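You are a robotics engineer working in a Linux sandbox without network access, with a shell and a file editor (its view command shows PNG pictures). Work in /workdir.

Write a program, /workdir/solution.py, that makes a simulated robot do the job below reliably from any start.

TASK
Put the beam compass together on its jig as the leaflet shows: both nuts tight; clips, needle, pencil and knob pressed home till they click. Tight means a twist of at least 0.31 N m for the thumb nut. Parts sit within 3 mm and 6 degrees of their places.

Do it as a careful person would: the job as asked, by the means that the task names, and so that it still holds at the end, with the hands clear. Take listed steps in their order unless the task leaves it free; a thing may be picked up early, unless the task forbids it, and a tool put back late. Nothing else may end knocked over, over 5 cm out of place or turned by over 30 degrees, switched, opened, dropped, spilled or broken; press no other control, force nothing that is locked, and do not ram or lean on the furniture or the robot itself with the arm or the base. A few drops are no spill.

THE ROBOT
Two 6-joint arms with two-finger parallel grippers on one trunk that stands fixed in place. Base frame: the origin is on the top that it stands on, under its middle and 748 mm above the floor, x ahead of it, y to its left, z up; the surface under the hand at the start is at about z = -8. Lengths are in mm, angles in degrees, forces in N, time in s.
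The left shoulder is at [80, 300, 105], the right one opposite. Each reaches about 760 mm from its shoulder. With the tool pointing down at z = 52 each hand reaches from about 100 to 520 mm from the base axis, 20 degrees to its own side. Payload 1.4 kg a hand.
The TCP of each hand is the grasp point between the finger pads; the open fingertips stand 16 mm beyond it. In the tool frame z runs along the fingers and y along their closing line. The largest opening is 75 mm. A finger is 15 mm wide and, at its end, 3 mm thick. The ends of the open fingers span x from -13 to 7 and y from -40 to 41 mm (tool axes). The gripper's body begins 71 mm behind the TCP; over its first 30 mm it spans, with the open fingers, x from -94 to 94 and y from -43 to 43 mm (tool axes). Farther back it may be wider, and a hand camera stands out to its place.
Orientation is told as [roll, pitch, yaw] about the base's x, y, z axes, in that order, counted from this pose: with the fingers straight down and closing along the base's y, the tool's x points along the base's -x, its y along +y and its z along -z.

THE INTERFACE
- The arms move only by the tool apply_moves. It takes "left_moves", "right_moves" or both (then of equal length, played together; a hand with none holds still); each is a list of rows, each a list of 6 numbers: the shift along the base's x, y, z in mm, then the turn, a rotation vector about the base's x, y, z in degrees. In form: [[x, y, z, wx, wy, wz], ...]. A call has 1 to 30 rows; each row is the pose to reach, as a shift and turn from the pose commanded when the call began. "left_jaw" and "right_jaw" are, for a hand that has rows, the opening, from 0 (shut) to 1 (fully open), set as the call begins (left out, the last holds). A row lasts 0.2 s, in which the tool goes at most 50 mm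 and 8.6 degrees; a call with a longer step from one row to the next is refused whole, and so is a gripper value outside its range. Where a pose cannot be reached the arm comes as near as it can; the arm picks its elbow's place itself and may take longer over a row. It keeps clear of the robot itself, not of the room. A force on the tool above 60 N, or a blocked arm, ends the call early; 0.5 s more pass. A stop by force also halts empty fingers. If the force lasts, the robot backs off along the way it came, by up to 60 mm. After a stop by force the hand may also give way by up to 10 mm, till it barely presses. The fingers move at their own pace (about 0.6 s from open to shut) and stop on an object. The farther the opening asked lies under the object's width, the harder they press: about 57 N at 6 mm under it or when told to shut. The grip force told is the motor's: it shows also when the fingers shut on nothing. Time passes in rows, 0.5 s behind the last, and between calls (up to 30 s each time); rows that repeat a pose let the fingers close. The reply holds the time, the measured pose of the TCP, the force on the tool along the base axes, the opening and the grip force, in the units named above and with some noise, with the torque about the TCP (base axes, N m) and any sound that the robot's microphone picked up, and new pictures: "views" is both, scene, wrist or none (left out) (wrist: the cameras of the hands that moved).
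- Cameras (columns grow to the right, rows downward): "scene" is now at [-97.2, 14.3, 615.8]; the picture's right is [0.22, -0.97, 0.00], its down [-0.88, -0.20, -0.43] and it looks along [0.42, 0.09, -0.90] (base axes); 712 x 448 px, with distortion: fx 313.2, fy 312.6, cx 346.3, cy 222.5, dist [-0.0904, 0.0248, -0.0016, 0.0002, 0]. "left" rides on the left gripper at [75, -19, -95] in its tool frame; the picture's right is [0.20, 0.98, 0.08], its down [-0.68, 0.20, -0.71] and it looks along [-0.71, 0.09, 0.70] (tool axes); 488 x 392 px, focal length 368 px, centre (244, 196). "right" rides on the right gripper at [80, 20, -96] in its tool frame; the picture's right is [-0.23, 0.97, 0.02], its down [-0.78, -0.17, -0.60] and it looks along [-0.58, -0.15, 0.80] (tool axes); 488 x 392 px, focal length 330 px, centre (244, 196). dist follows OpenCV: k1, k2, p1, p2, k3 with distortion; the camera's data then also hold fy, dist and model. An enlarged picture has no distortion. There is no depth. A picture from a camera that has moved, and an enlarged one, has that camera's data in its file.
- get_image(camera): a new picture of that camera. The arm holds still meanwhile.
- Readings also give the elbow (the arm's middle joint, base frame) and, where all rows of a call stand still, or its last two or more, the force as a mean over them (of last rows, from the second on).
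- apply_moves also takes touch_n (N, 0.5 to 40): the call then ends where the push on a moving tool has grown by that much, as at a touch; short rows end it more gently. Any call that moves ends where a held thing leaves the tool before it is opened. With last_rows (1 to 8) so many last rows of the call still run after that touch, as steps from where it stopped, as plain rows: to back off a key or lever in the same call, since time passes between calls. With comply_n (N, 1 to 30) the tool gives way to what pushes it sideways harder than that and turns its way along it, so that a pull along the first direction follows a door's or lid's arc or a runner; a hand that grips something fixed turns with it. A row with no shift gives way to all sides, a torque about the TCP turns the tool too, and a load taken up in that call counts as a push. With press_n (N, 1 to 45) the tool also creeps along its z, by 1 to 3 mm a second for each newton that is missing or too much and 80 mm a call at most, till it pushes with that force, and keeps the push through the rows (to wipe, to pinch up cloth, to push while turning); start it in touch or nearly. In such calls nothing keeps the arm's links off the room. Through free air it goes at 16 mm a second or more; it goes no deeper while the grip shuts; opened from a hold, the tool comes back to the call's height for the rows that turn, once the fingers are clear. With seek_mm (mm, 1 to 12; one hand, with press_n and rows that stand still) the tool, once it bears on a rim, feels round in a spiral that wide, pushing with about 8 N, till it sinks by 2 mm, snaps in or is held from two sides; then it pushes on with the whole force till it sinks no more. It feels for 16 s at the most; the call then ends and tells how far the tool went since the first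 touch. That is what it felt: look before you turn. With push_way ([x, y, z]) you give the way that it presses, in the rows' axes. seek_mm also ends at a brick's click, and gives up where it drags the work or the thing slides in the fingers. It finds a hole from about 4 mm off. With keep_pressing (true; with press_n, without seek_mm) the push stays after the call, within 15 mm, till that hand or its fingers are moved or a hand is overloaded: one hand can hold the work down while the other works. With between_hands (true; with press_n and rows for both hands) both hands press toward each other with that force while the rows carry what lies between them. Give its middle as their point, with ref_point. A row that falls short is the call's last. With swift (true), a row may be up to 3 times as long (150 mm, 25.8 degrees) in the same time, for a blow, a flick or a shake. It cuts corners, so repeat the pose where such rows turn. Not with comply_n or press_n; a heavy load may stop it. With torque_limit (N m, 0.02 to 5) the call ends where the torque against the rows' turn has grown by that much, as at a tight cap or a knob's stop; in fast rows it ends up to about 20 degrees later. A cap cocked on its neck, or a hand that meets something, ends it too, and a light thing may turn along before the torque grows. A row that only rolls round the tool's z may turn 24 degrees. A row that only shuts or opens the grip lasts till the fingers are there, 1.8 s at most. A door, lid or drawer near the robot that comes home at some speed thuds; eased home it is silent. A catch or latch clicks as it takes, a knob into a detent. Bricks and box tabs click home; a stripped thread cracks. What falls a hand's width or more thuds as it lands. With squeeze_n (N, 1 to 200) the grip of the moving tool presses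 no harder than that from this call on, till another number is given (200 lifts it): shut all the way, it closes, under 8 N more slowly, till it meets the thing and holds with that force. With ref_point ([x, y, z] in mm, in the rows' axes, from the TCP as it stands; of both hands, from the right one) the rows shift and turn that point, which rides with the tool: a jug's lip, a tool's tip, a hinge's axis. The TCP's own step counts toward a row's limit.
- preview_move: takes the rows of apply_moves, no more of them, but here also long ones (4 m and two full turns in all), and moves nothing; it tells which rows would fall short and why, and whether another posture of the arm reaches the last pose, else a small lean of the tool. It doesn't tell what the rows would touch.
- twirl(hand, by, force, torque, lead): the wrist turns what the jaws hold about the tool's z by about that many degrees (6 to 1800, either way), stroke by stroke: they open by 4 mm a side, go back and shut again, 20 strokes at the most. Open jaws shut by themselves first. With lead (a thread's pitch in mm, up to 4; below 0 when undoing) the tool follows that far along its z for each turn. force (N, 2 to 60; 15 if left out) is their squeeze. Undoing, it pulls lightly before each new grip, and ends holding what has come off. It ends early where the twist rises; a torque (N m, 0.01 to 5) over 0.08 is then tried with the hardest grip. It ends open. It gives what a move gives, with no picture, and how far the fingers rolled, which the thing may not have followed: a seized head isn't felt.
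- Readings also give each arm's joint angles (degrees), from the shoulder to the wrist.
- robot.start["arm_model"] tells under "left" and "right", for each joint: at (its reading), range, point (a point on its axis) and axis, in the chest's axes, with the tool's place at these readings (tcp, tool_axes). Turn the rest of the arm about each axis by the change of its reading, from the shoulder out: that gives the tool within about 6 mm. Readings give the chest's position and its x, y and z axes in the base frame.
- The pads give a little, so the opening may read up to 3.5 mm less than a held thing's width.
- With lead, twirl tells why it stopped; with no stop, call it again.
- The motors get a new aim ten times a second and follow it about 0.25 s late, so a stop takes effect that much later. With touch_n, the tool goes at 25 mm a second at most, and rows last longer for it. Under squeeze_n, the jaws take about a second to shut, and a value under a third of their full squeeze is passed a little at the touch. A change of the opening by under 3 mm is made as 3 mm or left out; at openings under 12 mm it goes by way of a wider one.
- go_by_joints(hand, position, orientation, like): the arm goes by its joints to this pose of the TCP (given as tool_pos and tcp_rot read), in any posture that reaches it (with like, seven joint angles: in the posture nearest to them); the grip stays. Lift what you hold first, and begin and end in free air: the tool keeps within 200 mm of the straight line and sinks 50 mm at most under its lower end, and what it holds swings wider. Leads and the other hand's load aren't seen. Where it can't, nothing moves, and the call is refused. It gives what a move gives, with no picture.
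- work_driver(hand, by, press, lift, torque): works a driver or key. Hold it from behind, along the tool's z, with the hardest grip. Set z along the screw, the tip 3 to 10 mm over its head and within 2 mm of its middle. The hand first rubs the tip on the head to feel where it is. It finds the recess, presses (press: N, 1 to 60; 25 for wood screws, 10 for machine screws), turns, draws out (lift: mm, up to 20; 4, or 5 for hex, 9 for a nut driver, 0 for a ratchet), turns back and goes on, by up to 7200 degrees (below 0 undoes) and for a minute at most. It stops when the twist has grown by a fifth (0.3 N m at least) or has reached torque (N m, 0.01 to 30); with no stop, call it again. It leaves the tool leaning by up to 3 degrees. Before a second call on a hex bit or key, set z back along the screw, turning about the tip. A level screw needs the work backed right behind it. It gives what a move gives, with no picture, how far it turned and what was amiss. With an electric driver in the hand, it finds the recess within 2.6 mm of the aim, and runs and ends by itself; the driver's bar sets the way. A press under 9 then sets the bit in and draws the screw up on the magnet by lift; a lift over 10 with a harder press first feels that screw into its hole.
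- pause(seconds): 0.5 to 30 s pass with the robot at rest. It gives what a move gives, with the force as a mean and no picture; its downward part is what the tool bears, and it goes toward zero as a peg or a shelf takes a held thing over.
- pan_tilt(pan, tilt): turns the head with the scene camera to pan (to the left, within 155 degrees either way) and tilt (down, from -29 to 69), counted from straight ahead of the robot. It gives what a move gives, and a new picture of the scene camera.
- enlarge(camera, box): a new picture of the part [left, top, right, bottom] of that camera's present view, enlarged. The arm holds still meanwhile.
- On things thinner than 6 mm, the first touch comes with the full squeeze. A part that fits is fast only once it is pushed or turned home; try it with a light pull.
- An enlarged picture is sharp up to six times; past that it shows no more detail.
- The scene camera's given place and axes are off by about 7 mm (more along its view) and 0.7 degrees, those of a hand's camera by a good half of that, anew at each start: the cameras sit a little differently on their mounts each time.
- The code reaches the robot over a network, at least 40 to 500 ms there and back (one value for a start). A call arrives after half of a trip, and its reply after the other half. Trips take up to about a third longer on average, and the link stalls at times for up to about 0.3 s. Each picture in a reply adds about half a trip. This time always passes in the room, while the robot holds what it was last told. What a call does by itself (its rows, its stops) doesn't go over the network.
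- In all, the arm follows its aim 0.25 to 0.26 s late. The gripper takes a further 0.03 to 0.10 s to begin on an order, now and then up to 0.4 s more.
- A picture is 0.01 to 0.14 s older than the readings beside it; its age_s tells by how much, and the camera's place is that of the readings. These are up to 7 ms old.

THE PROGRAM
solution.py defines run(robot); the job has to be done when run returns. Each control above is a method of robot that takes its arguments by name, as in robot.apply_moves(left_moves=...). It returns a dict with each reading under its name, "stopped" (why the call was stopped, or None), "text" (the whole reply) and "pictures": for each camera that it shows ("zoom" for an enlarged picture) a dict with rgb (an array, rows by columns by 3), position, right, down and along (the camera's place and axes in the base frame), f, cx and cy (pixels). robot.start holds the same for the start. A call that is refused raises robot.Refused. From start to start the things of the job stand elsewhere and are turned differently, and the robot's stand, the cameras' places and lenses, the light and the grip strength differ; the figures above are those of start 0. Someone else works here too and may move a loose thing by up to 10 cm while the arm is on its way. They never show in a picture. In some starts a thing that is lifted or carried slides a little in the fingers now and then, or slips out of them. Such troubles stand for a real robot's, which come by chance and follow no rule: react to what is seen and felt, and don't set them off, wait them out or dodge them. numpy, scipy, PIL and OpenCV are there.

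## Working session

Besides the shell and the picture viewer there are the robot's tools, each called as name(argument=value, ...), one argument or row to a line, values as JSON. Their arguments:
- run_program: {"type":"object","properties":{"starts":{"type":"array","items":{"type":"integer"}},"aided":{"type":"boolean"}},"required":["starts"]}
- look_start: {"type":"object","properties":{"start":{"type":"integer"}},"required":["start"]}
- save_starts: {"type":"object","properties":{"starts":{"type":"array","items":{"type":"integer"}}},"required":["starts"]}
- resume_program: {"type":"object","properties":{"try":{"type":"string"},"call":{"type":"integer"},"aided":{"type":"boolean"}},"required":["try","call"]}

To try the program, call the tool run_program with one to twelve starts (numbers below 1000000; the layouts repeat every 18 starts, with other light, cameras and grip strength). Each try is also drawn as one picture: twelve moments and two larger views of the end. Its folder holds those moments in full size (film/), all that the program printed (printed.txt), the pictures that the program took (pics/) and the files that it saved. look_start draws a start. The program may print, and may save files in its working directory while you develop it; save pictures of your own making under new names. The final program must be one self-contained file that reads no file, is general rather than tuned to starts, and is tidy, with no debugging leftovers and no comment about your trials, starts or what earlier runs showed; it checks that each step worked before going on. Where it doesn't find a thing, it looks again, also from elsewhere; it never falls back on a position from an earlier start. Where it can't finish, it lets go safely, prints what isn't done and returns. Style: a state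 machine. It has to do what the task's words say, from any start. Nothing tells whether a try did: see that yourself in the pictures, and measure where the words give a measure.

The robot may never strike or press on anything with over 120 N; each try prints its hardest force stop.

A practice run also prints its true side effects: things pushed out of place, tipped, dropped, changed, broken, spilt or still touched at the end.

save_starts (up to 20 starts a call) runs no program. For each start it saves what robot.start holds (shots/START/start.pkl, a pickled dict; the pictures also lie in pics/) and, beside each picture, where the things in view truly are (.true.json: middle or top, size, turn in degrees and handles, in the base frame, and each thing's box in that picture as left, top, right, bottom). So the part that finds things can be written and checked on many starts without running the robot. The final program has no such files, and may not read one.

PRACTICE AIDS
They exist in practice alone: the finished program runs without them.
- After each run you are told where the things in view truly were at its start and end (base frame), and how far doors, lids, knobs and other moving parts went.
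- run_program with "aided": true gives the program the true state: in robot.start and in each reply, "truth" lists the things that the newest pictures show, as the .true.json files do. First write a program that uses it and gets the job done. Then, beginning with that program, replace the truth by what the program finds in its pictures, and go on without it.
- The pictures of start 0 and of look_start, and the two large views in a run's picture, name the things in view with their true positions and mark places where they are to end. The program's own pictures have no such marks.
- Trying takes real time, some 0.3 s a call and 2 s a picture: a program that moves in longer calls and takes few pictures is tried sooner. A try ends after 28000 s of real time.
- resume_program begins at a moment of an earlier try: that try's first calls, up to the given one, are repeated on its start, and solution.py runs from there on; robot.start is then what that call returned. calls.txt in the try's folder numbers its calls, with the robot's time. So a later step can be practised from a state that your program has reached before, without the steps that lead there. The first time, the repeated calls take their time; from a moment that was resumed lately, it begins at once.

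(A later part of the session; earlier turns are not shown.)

```bash
cd /workdir && ls runs/064_start301 runs/064_start301/film | head -40; head -5 runs/064_start301/calls.txt; tail -5 runs/064_start301/calls.txt; for s in 292 293 294 295 296 297 298 299 300 301; do echo -n "$s: "; grep -c -i click runs/064_start$s/calls.txt; done
```

```text
runs/064_start301:
calls.txt
film
film.png
pics
printed.txt
solution.py

runs/064_start301/film:
00_0s.png
01_58s.png
02_186s.png
03_375s.png
04_403s.png
05_491s.png
06_680s.png
07_895s.png
08_1103s.png
09_1317s.png
10_1627s.png
11_1992s.png
1 0.8 s go_by_joints
2 5.6 s apply_moves
3 6.4 s go_by_joints
4 11.6 s apply_moves
5 12.7 s pan_tilt
1439 1986.3 s enlarge
1440 1986.4 s enlarge
1441 1986.6 s enlarge
1442 1986.8 s enlarge
1443 1991.5 s apply_moves
292: 0
293: 0
294: 0
295: 0
296: 0
297: 0
298: 0
299: 0
300: 0
301: 0
```

View /workdir/runs/064_start301/film.png

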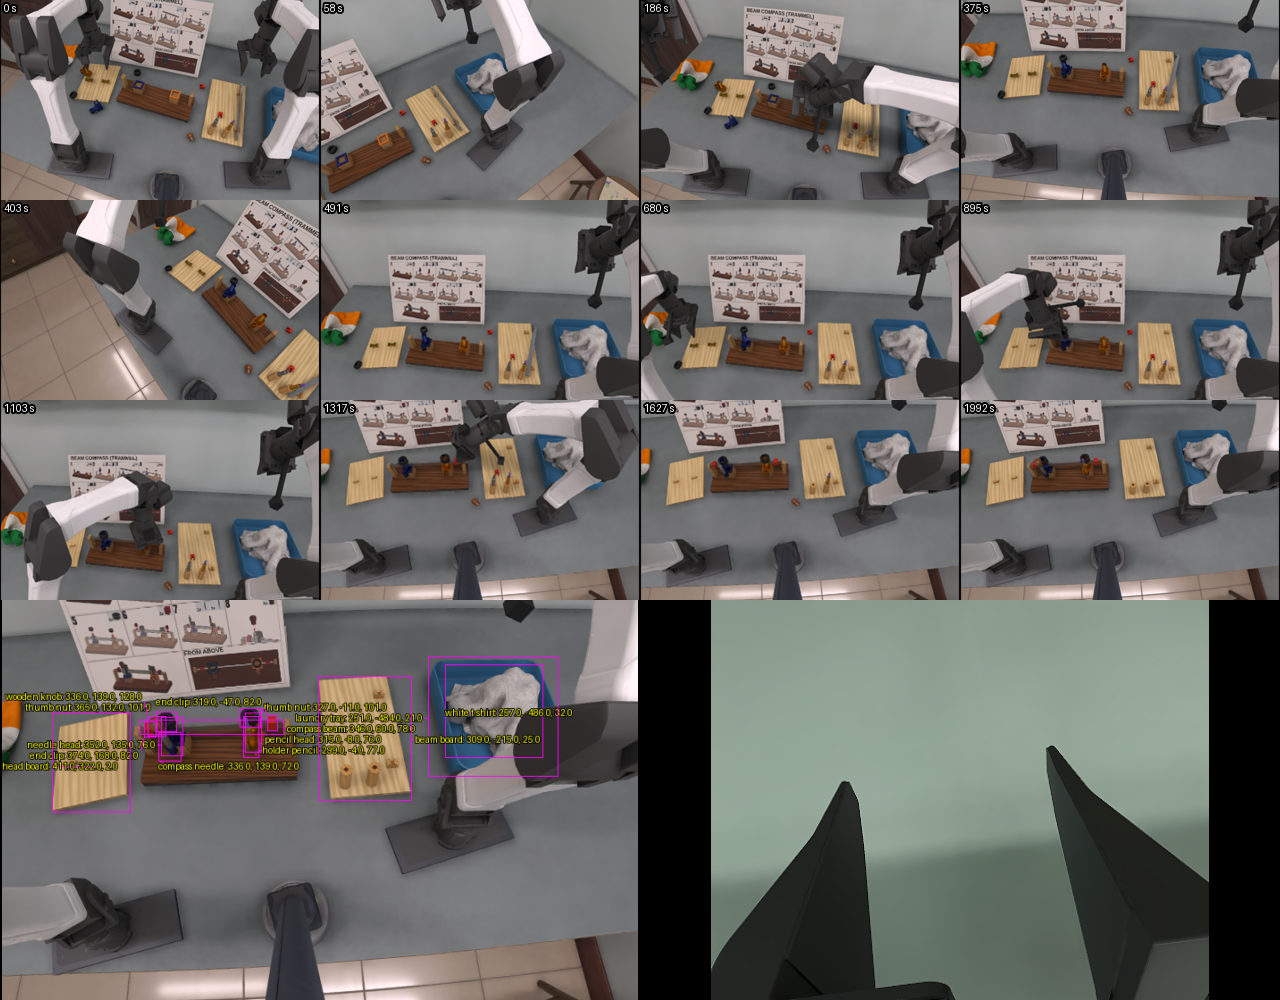

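```bash
cd /workdir && ls runs/064_start301/pics | tail -12; cat > tmp/ends.py <<'E'
import cv2, glob, numpy as np
tiles=[]
for s in range(292,302):
    f=sorted(glob.glob(f'runs/064_start{s}/film/11_*.png'))[0]
    im=cv2.imread(f)
    hsv=cv2.cvtColor(im,cv2.COLOR_BGR2HSV)
    tiles.append((s,im))
    print(s,im.shape)
W=640
rows=[]
for i in range(0,10,2):
    r=[]
    for s,im in tiles[i:i+2]:
        t=cv2.resize(im,(W,int(W*448/712)))
        cv2.putText(t,str(s),(5,20),0,0.7,(0,255,255),2); r.append(t)
    rows.append(np.hstack(r))
cv2.imwrite('tmp/ends064.png',np.vstack(rows))
E
python3 tmp/ends.py
cat > tmp/meas.py <<'E'
import numpy as np
# needle head, pencil head, beam, beam turn, nutN, nutP, clipN, clipP, needle, pencil, knob, pad
D={
292:[(299,105,73),(316,-38,73),(320,35,75),(312,107,97),(328,-37,97),(308,142,79),(333,-72,79),(284,104,69),(300,-40,74),(283,104,124),(312,107,86)],
293:[(314,24,71),(308,-120,71),(324,-49,73),(327,23,96),(321,-121,96),(329,58,77),(319,-157,77),(298,24,67),(292,-120,72),(298,24,122),(327,23,85)],
294:[(309,134,80),(281,-21,80),(310,54,83),(323,131,107),(295,-24,107),(331,169,87),(289,-62,87),(292,137,76),(264,-18,82),(292,137,136),(324,132,96)],
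295:[(309,-55,74),(341,-194,74),(338,-121,77),(322,-52,98),(353,-191,98),(314,-18,80),(362,-225,80),(294,-59,71),(326,-197,75),(294,-59,125),(321,-53,88)],
296:[(282,105,84),(311,-50,84),(311,30,87),(296,108,111),(325,-47,111),(290,146,91),(332,-86,91),(265,102,80),(294,-53,85),(265,102,140),(296,108,99)],
297:[(360,394,74),(332,255,74),(358,321,76),(372,391,98),(344,253,98),(379,425,80),(338,218,80),(345,397,70),(317,259,75),(345,397,124),(373,391,87)],
298:[(277,140,68),(298,2,68),(300,74,70),(289,142,92),(311,4,92),(284,177,74),(316,-29,74),(262,138,64),(283,0,69),(262,138,118),(289,142,81)],
299:[(285,104,88),(264,-53,88),(289,24,90),(299,102,115),(278,-55,115),(305,141,95),(273,-93,95),(268,107,84),(246,-51,89),(268,107,144),(300,102,103)],
300:[(254,135,75),(254,-5,75),(267,66,77),(267,135,99),(266,-5,99),(267,170,81),(266,-39,81),(238,136,71),(238,-5,76),(238,136,125),(267,136,88)],
301:[(352,135,76),(315,-8,76),(346,60,78),(365,132,101),(327,-11,101),(374,168,82),(319,-47,82),(336,139,72),(299,-4,77),(336,139,128),(365,133,90)]}
names='nh ph beam nutN nutP clipN clipP needle pencil knob pad'.split()
out=[]
for s,P in D.items():
    P=np.array(P,float); u=P[0]-P[1]; k=np.linalg.norm(u); u/=k; v=np.cross([0,0,1],u)
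    o=(P[0]+P[1])/2
    Q=(P-o)@np.array([u,v,[0,0,1]]).T*150/k
    out.append(Q)
out=np.array(out); m=np.median(out,0)
for n,a,b in zip(names,m,np.abs(out-m).max(0)): print(n,a.round(1),'max dev',b.round(1))
E
python3 tmp/meas.py; cmp solution.py runs/064_start301/solution.py && echo same; grep -n -i -E "TIGHT|click" solution.py | head -40
```

```text
983_zoom.json
983_zoom.png
985_zoom.json
985_zoom.png
987_zoom.json
987_zoom.png
989_zoom.json
989_zoom.png
991_zoom.json
991_zoom.png
996_zoom.json
996_zoom.png
292 (400, 640, 3)
293 (400, 640, 3)
294 (400, 640, 3)
295 (400, 640, 3)
296 (400, 640, 3)
297 (400, 640, 3)
298 (400, 640, 3)
299 (400, 640, 3)
300 (400, 640, 3)
301 (400, 640, 3)
nh [75. -0.  0.] max dev [0. 0. 0.]
ph [-75.   0.   0.] max dev [0. 0. 0.]
beam [  0.1 -13.8   2.1] max dev [1.2 0.7 1. ]
nutN [ 75.  -13.6  25.6] max dev [0.6 0.5 0.6]
nutP [-75.  -13.2  25.6] max dev [0.5 0.9 0.6]
clipN [112.  -13.9   6.4] max dev [1.1 0.8 0.3]
clipP [-112.1  -13.7    6.4] max dev [1.3 0.8 0.3]
needle [75.1 16.4 -4.1] max dev [1.  0.8 1. ]
pencil [-75.   16.5   1. ] max dev [1.  0.6 0.9]
knob [75.1 16.4 53.2] max dev [1.  0.7 0.5]
pad [ 75.3 -13.7  14.2] max dev [1.1 0.9 1. ]
same
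1427:        self.robot, self.reading, self.clicked = robot, robot.start, False
1436:        self.clicked |= bool(re.search("heard.*(snap|click)", reply["text"]))
2250:SEATED_TORQUE, LASTING_TORQUE, TIGHT_TORQUE = 0.2, 0.55, 0.7  # N m as read, which includes the wrist's friction
2564:        """Turns the held nut as far as the wrist goes. True once it is tight.
2574:        twists, tight = [0], False
2578:            tight = twists[-1] > TIGHT_TORQUE or sum(twists[-4:]) > 4 * LASTING_TORQUE
2579:            if tight:
2583:        return tight
2586:        """Screws the nut down, stroke by stroke, until it is tight on its seat."""
2596:            tight, grip = self.wind(step, grip), regrip
2602:            if tight and assembly.height(step) < 1.5:
2614:        raise Trouble(f"the {step.part} does not get tight")
2631:        """Pushes the gripped part down ever harder until it clicks, while the helper keeps the beam from tipping."""
2640:            if self.link.clicked:
2967:        self.link.clicked, helper = False, self.other(self.hand)
3021:        if not self.link.clicked:
3022:            raise Trouble(f"the {self.step.part} did not click")
3026:        """A pressed part is home once it has clicked; any other has to be seen on its seat."""
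3028:        pressed = step.fastening == "press" and self.link.clicked
3044:        self.attempt, self.link.clicked = Attempt(), False
```

View /workdir/tmp/ends064.png

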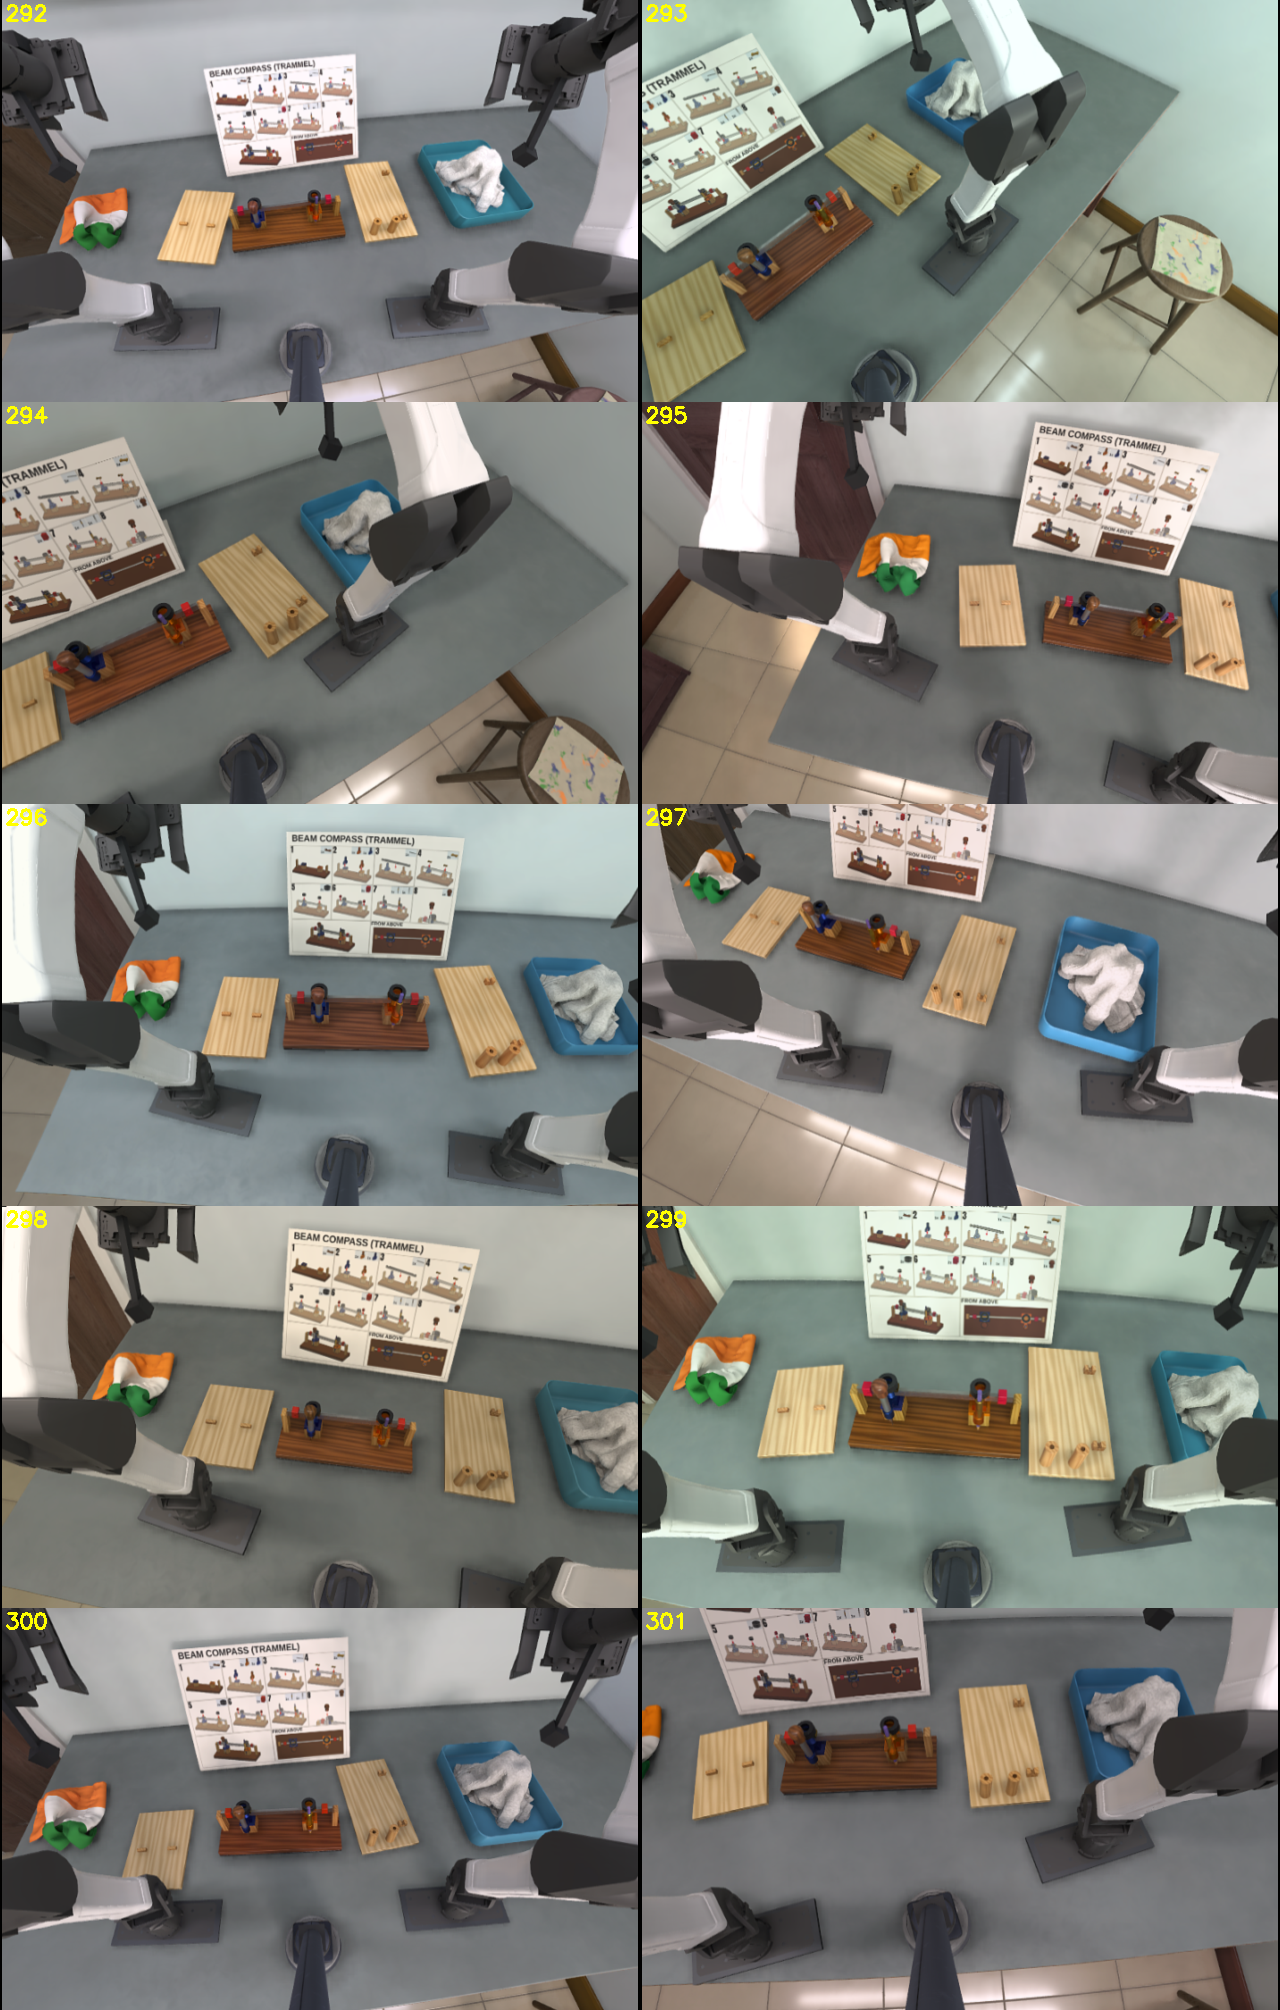

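```bash
cd /workdir && cat dev/pp.py; cat runs/064_start293/printed.txt; for s in 292 293 301; do echo; echo $s; ls runs/064_start$s/film | tr '\n' ' '; ls runs/064_start$s/pics/*.png | wc -l; done; awk '$2>480 && $2<690' runs/064_start301/calls.txt | awk '{printf "%s:%d:%s ", $1,$2,substr($4,1,3)}'; echo; ls runs/064_start301/pics | grep png | sort -n | awk -F_ '$1>300 && $1<560' | tr '\n' ' '; grep -n "is not where it should be" solution.py
```

```text
# pp.py cols width run call call ... : the program's own pictures of a plain run, by call number
import sys,glob,cv2,numpy as np
cols,width=int(sys.argv[1]),int(sys.argv[2]); ims=[]
for a in sys.argv[3:]:
    if ':' in a:
        r,s=a.split(':'); d=f'/workdir/runs/{r}_start{s}'; continue
    c=int(a); fs=[]
    while not fs and c<int(a)+40:
        fs=glob.glob(f'{d}/pics/{c:03d}_*.png'); c+=1
    im=cv2.resize(cv2.imread(fs[0]),(width,int(width*0.8)),interpolation=cv2.INTER_AREA)
    cv2.putText(im,f'{s}:{c-1}',(2,12),0,0.45,(0,255,255),1); ims.append(im)
while len(ims)%cols: ims.append(ims[0]*0)
cv2.imwrite('/workdir/tmp/a.png',np.vstack([np.hstack(ims[i:i+cols]) for i in range(0,len(ims),cols)]))
CARRY: the clip 2 is not where it should be
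TAKE: the clip 2 is not where it should be
The compass is assembled.

292
00_0s.png 01_35s.png 02_106s.png 03_180s.png 04_294s.png 05_456s.png 06_698s.png 07_863s.png 08_1065s.png 09_1318s.png 10_1716s.png 11_2011s.png 595

293
00_0s.png 01_54s.png 02_139s.png 03_276s.png 04_531s.png 05_711s.png 06_978s.png 07_1334s.png 08_1750s.png 09_2048s.png 10_2390s.png 11_2713s.png 625

301
00_0s.png 01_58s.png 02_186s.png 03_375s.png 04_403s.png 05_491s.png 06_680s.png 07_895s.png 08_1103s.png 09_1317s.png 10_1627s.png 11_1992s.png 652
395:480:app 396:480:enl 397:481:go_ 398:482:app 399:485:app 400:487:app 401:491:app 402:491:go_ 403:492:enl 404:492:enl 405:492:enl 406:492:enl 407:492:pre 408:493:pre 409:493:pre 410:493:pre 411:494:go_ 412:498:app 413:498:enl 414:498:enl 415:499:pre 416:499:pre 417:499:pre 418:499:pre 419:500:go_ 420:502:app 421:502:enl 422:502:enl 423:505:app 424:505:enl 425:507:app 426:507:enl 427:509:app 428:509:enl 429:511:app 430:511:enl 431:512:app 432:512:enl 433:515:app 434:515:enl 435:516:go_ 436:517:app 437:520:app 438:522:app 439:526:app 440:526:go_ 441:527:enl 442:527:enl 443:527:enl 444:527:enl 445:527:pre 446:527:pre 447:528:pre 448:528:pre 449:529:go_ 450:533:app 451:533:enl 452:534:enl 453:534:pre 454:534:pre 455:535:pre 456:535:pre 457:535:go_ 458:537:app 459:538:enl 460:538:enl 461:540:app 462:540:enl 463:542:app 464:542:enl 465:544:app 466:544:enl 467:546:app 468:546:enl 469:547:go_ 470:548:app 471:550:app 472:553:app 473:556:app 474:557:go_ 475:557:enl 476:557:enl 477:558:enl 478:558:enl 479:559:pre 480:559:pre 481:559:go_ 482:563:app 483:564:enl 484:564:enl 485:565:pre 486:565:pre 487:566:go_ 488:568:app 489:568:enl 490:568:enl 491:571:app 492:571:enl 493:572:app 494:573:enl 495:574:app 496:574:enl 497:576:app 498:576:enl 499:578:app 500:578:enl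 501:579:go_ 502:580:app 503:583:app 504:585:app 505:589:app 506:590:go_ 507:590:enl 508:590:enl 509:590:enl 510:590:enl 511:595:app 512:595:enl 513:595:enl 514:596:pre 515:596:pre 516:597:pre 517:597:pre 518:598:go_ 519:601:app 520:601:enl 521:601:enl 522:604:app 523:604:enl 524:606:app 525:606:enl 526:607:app 527:610:app 528:611:enl 529:611:pre 530:617:app 531:617:enl 532:617:pre 533:617:pre 534:618:go_ 535:622:app 536:623:enl 537:623:enl 538:626:app 539:626:enl 540:628:app 541:628:enl 542:630:app 543:630:enl 544:631:app 545:631:enl 546:635:app 547:635:enl 548:636:app 549:636:enl 550:638:app 551:639:app 552:643:app 553:645:app 554:645:enl 555:650:app 556:650:pre 557:655:app 558:655:enl 559:655:enl 560:655:enl 561:659:app 562:659:enl 563:659:enl 564:660:app 565:660:enl 566:661:app 567:661:enl 568:664:app 569:664:enl 570:668:app 571:668:enl 572:670:app 573:672:app 574:672:enl 575:672:enl 576:672:enl 577:673:enl 578:673:pre 579:673:pre 580:674:go_ 581:680:app 582:680:enl 583:680:enl 584:680:pre 585:681:pre 586:681:go_ 587:683:app 588:683:enl 589:683:enl 590:686:app 591:686:enl 592:688:app 593:688:enl 
302_zoom.png 303_zoom.png 304_zoom.png 305_zoom.png 306_zoom.png 307_scene.png 308_zoom.png 309_scene.png 310_zoom.png 311_zoom.png 312_scene.png 313_zoom.png 314_zoom.png 315_zoom.png 316_zoom.png 317_zoom.png 318_zoom.png 319_scene.png 320_zoom.png 321_scene.png 322_zoom.png 323_zoom.png 324_scene.png 325_zoom.png 326_zoom.png 327_zoom.png 328_zoom.png 329_zoom.png 330_zoom.png 331_zoom.png 332_scene.png 333_zoom.png 334_scene.png 335_zoom.png 336_scene.png 337_zoom.png 338_scene.png 339_zoom.png 340_scene.png 341_zoom.png 342_scene.png 343_zoom.png 344_zoom.png 345_scene.png 346_zoom.png 347_zoom.png 348_zoom.png 349_zoom.png 350_zoom.png 351_scene.png 352_zoom.png 353_scene.png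 354_zoom.png 355_scene.png 356_zoom.png 357_zoom.png 358_zoom.png 365_zoom.png 366_zoom.png 373_zoom.png 374_zoom.png 376_zoom.png 378_zoom.png 380_zoom.png 383_zoom.png 385_zoom.png 387_zoom.png 394_zoom.png 395_zoom.png 396_zoom.png 397_zoom.png 404_zoom.png 405_zoom.png 413_zoom.png 414_zoom.png 416_zoom.png 418_zoom.png 420_zoom.png 422_zoom.png 424_zoom.png 426_zoom.png 434_zoom.png 435_zoom.png 436_zoom.png 437_zoom.png 444_zoom.png 445_zoom.png 452_zoom.png 453_zoom.png 455_zoom.png 457_zoom.png 459_zoom.png 461_zoom.png 463_zoom.png 465_zoom.png 473_zoom.png 474_zoom.png 475_zoom.png 476_zoom.png 483_zoom.png 484_zoom.png 491_zoom.png 492_zoom.png 494_zoom.png 496_zoom.png 498_zoom.png 501_zoom.png 508_zoom.png 509_zoom.png 510_zoom.png 511_zoom.png 516_zoom.png 517_zoom.png 522_zoom.png 523_zoom.png 525_zoom.png 527_zoom.png 529_zoom.png 532_zoom.png 534_zoom.png 541_zoom.png 542_zoom.png 543_zoom.png 544_zoom.png 546_zoom.png 547_zoom.png 554_zoom.png 555_zoom.png 557_zoom.png 559_zoom.png 1413:        return f"the {self.thing.name} is not where it should be"
```

```bash
cd /workdir && python3 dev/pp.py 8 200 064:301 250 256 262 268 274 278 282 286 290 294 298 302 356 358 365 374 378 383 387 394 413 424 463 498 523 532 547 555 559 563 567 574 && cp tmp/a.png tmp/a301.png; python3 dev/pp.py 10 160 064:293 $(seq 850 6 1204) && cp tmp/a.png tmp/a293.png; python3 dev/pp.py 10 160 064:292 $(seq 960 6 1254) && cp tmp/a.png tmp/a292.png
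```

```text
(no output)
```

View /workdir/tmp/a301.png

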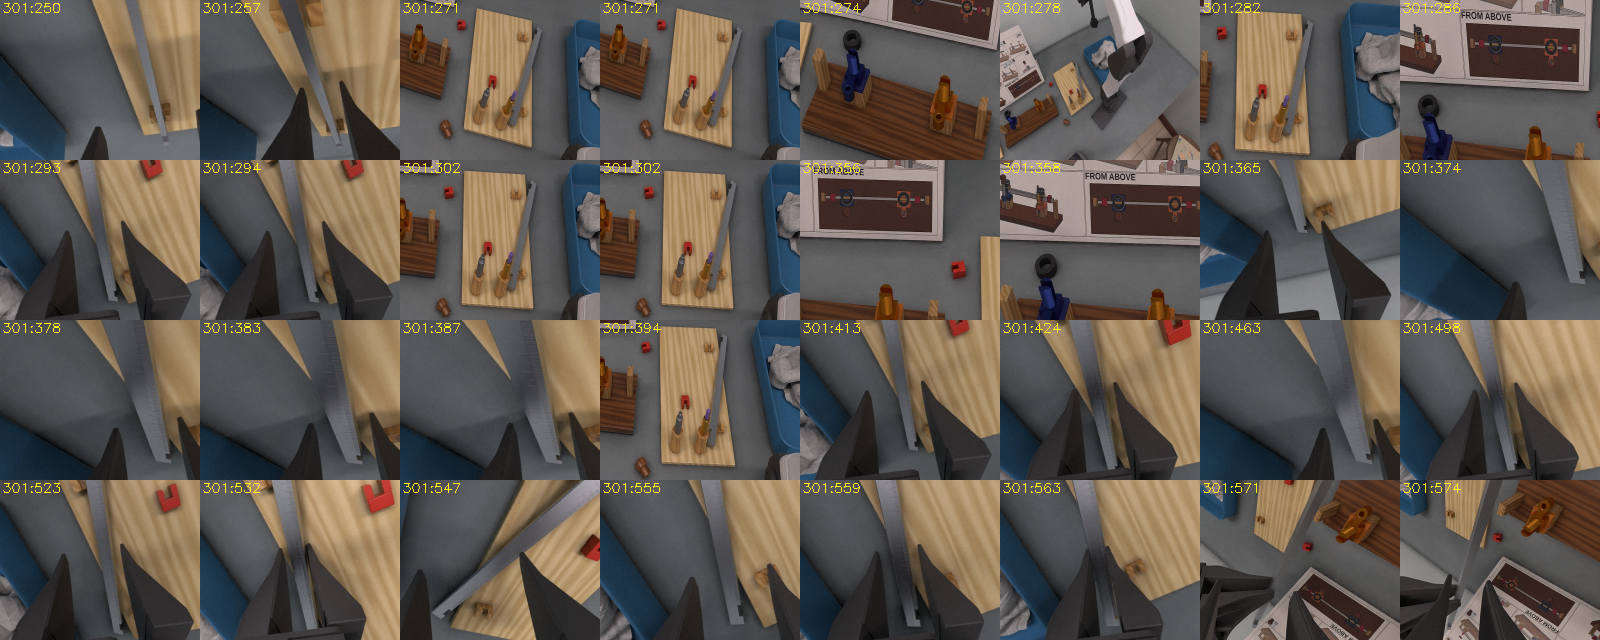

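View /workdir/tmp/a293.png

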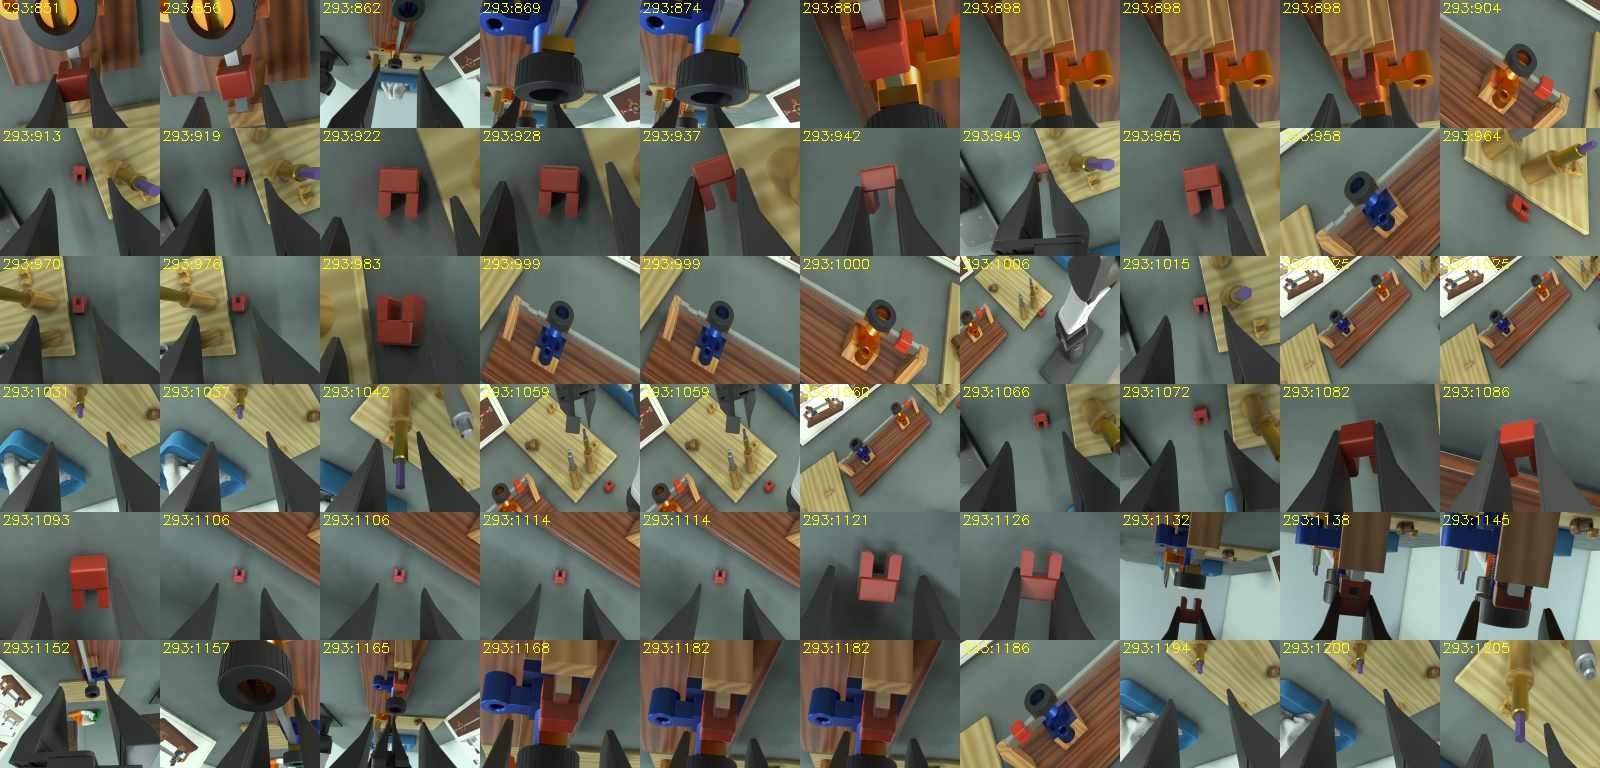

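View /workdir/tmp/a292.png

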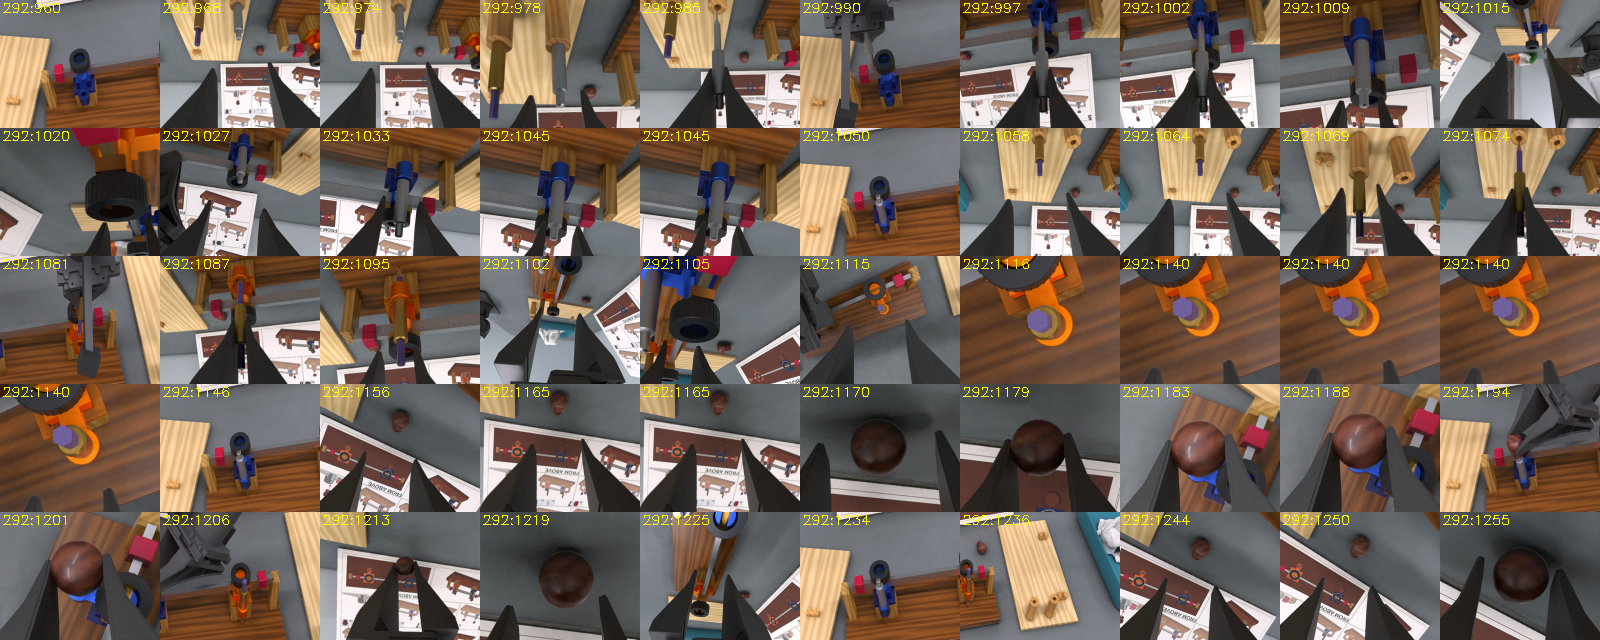

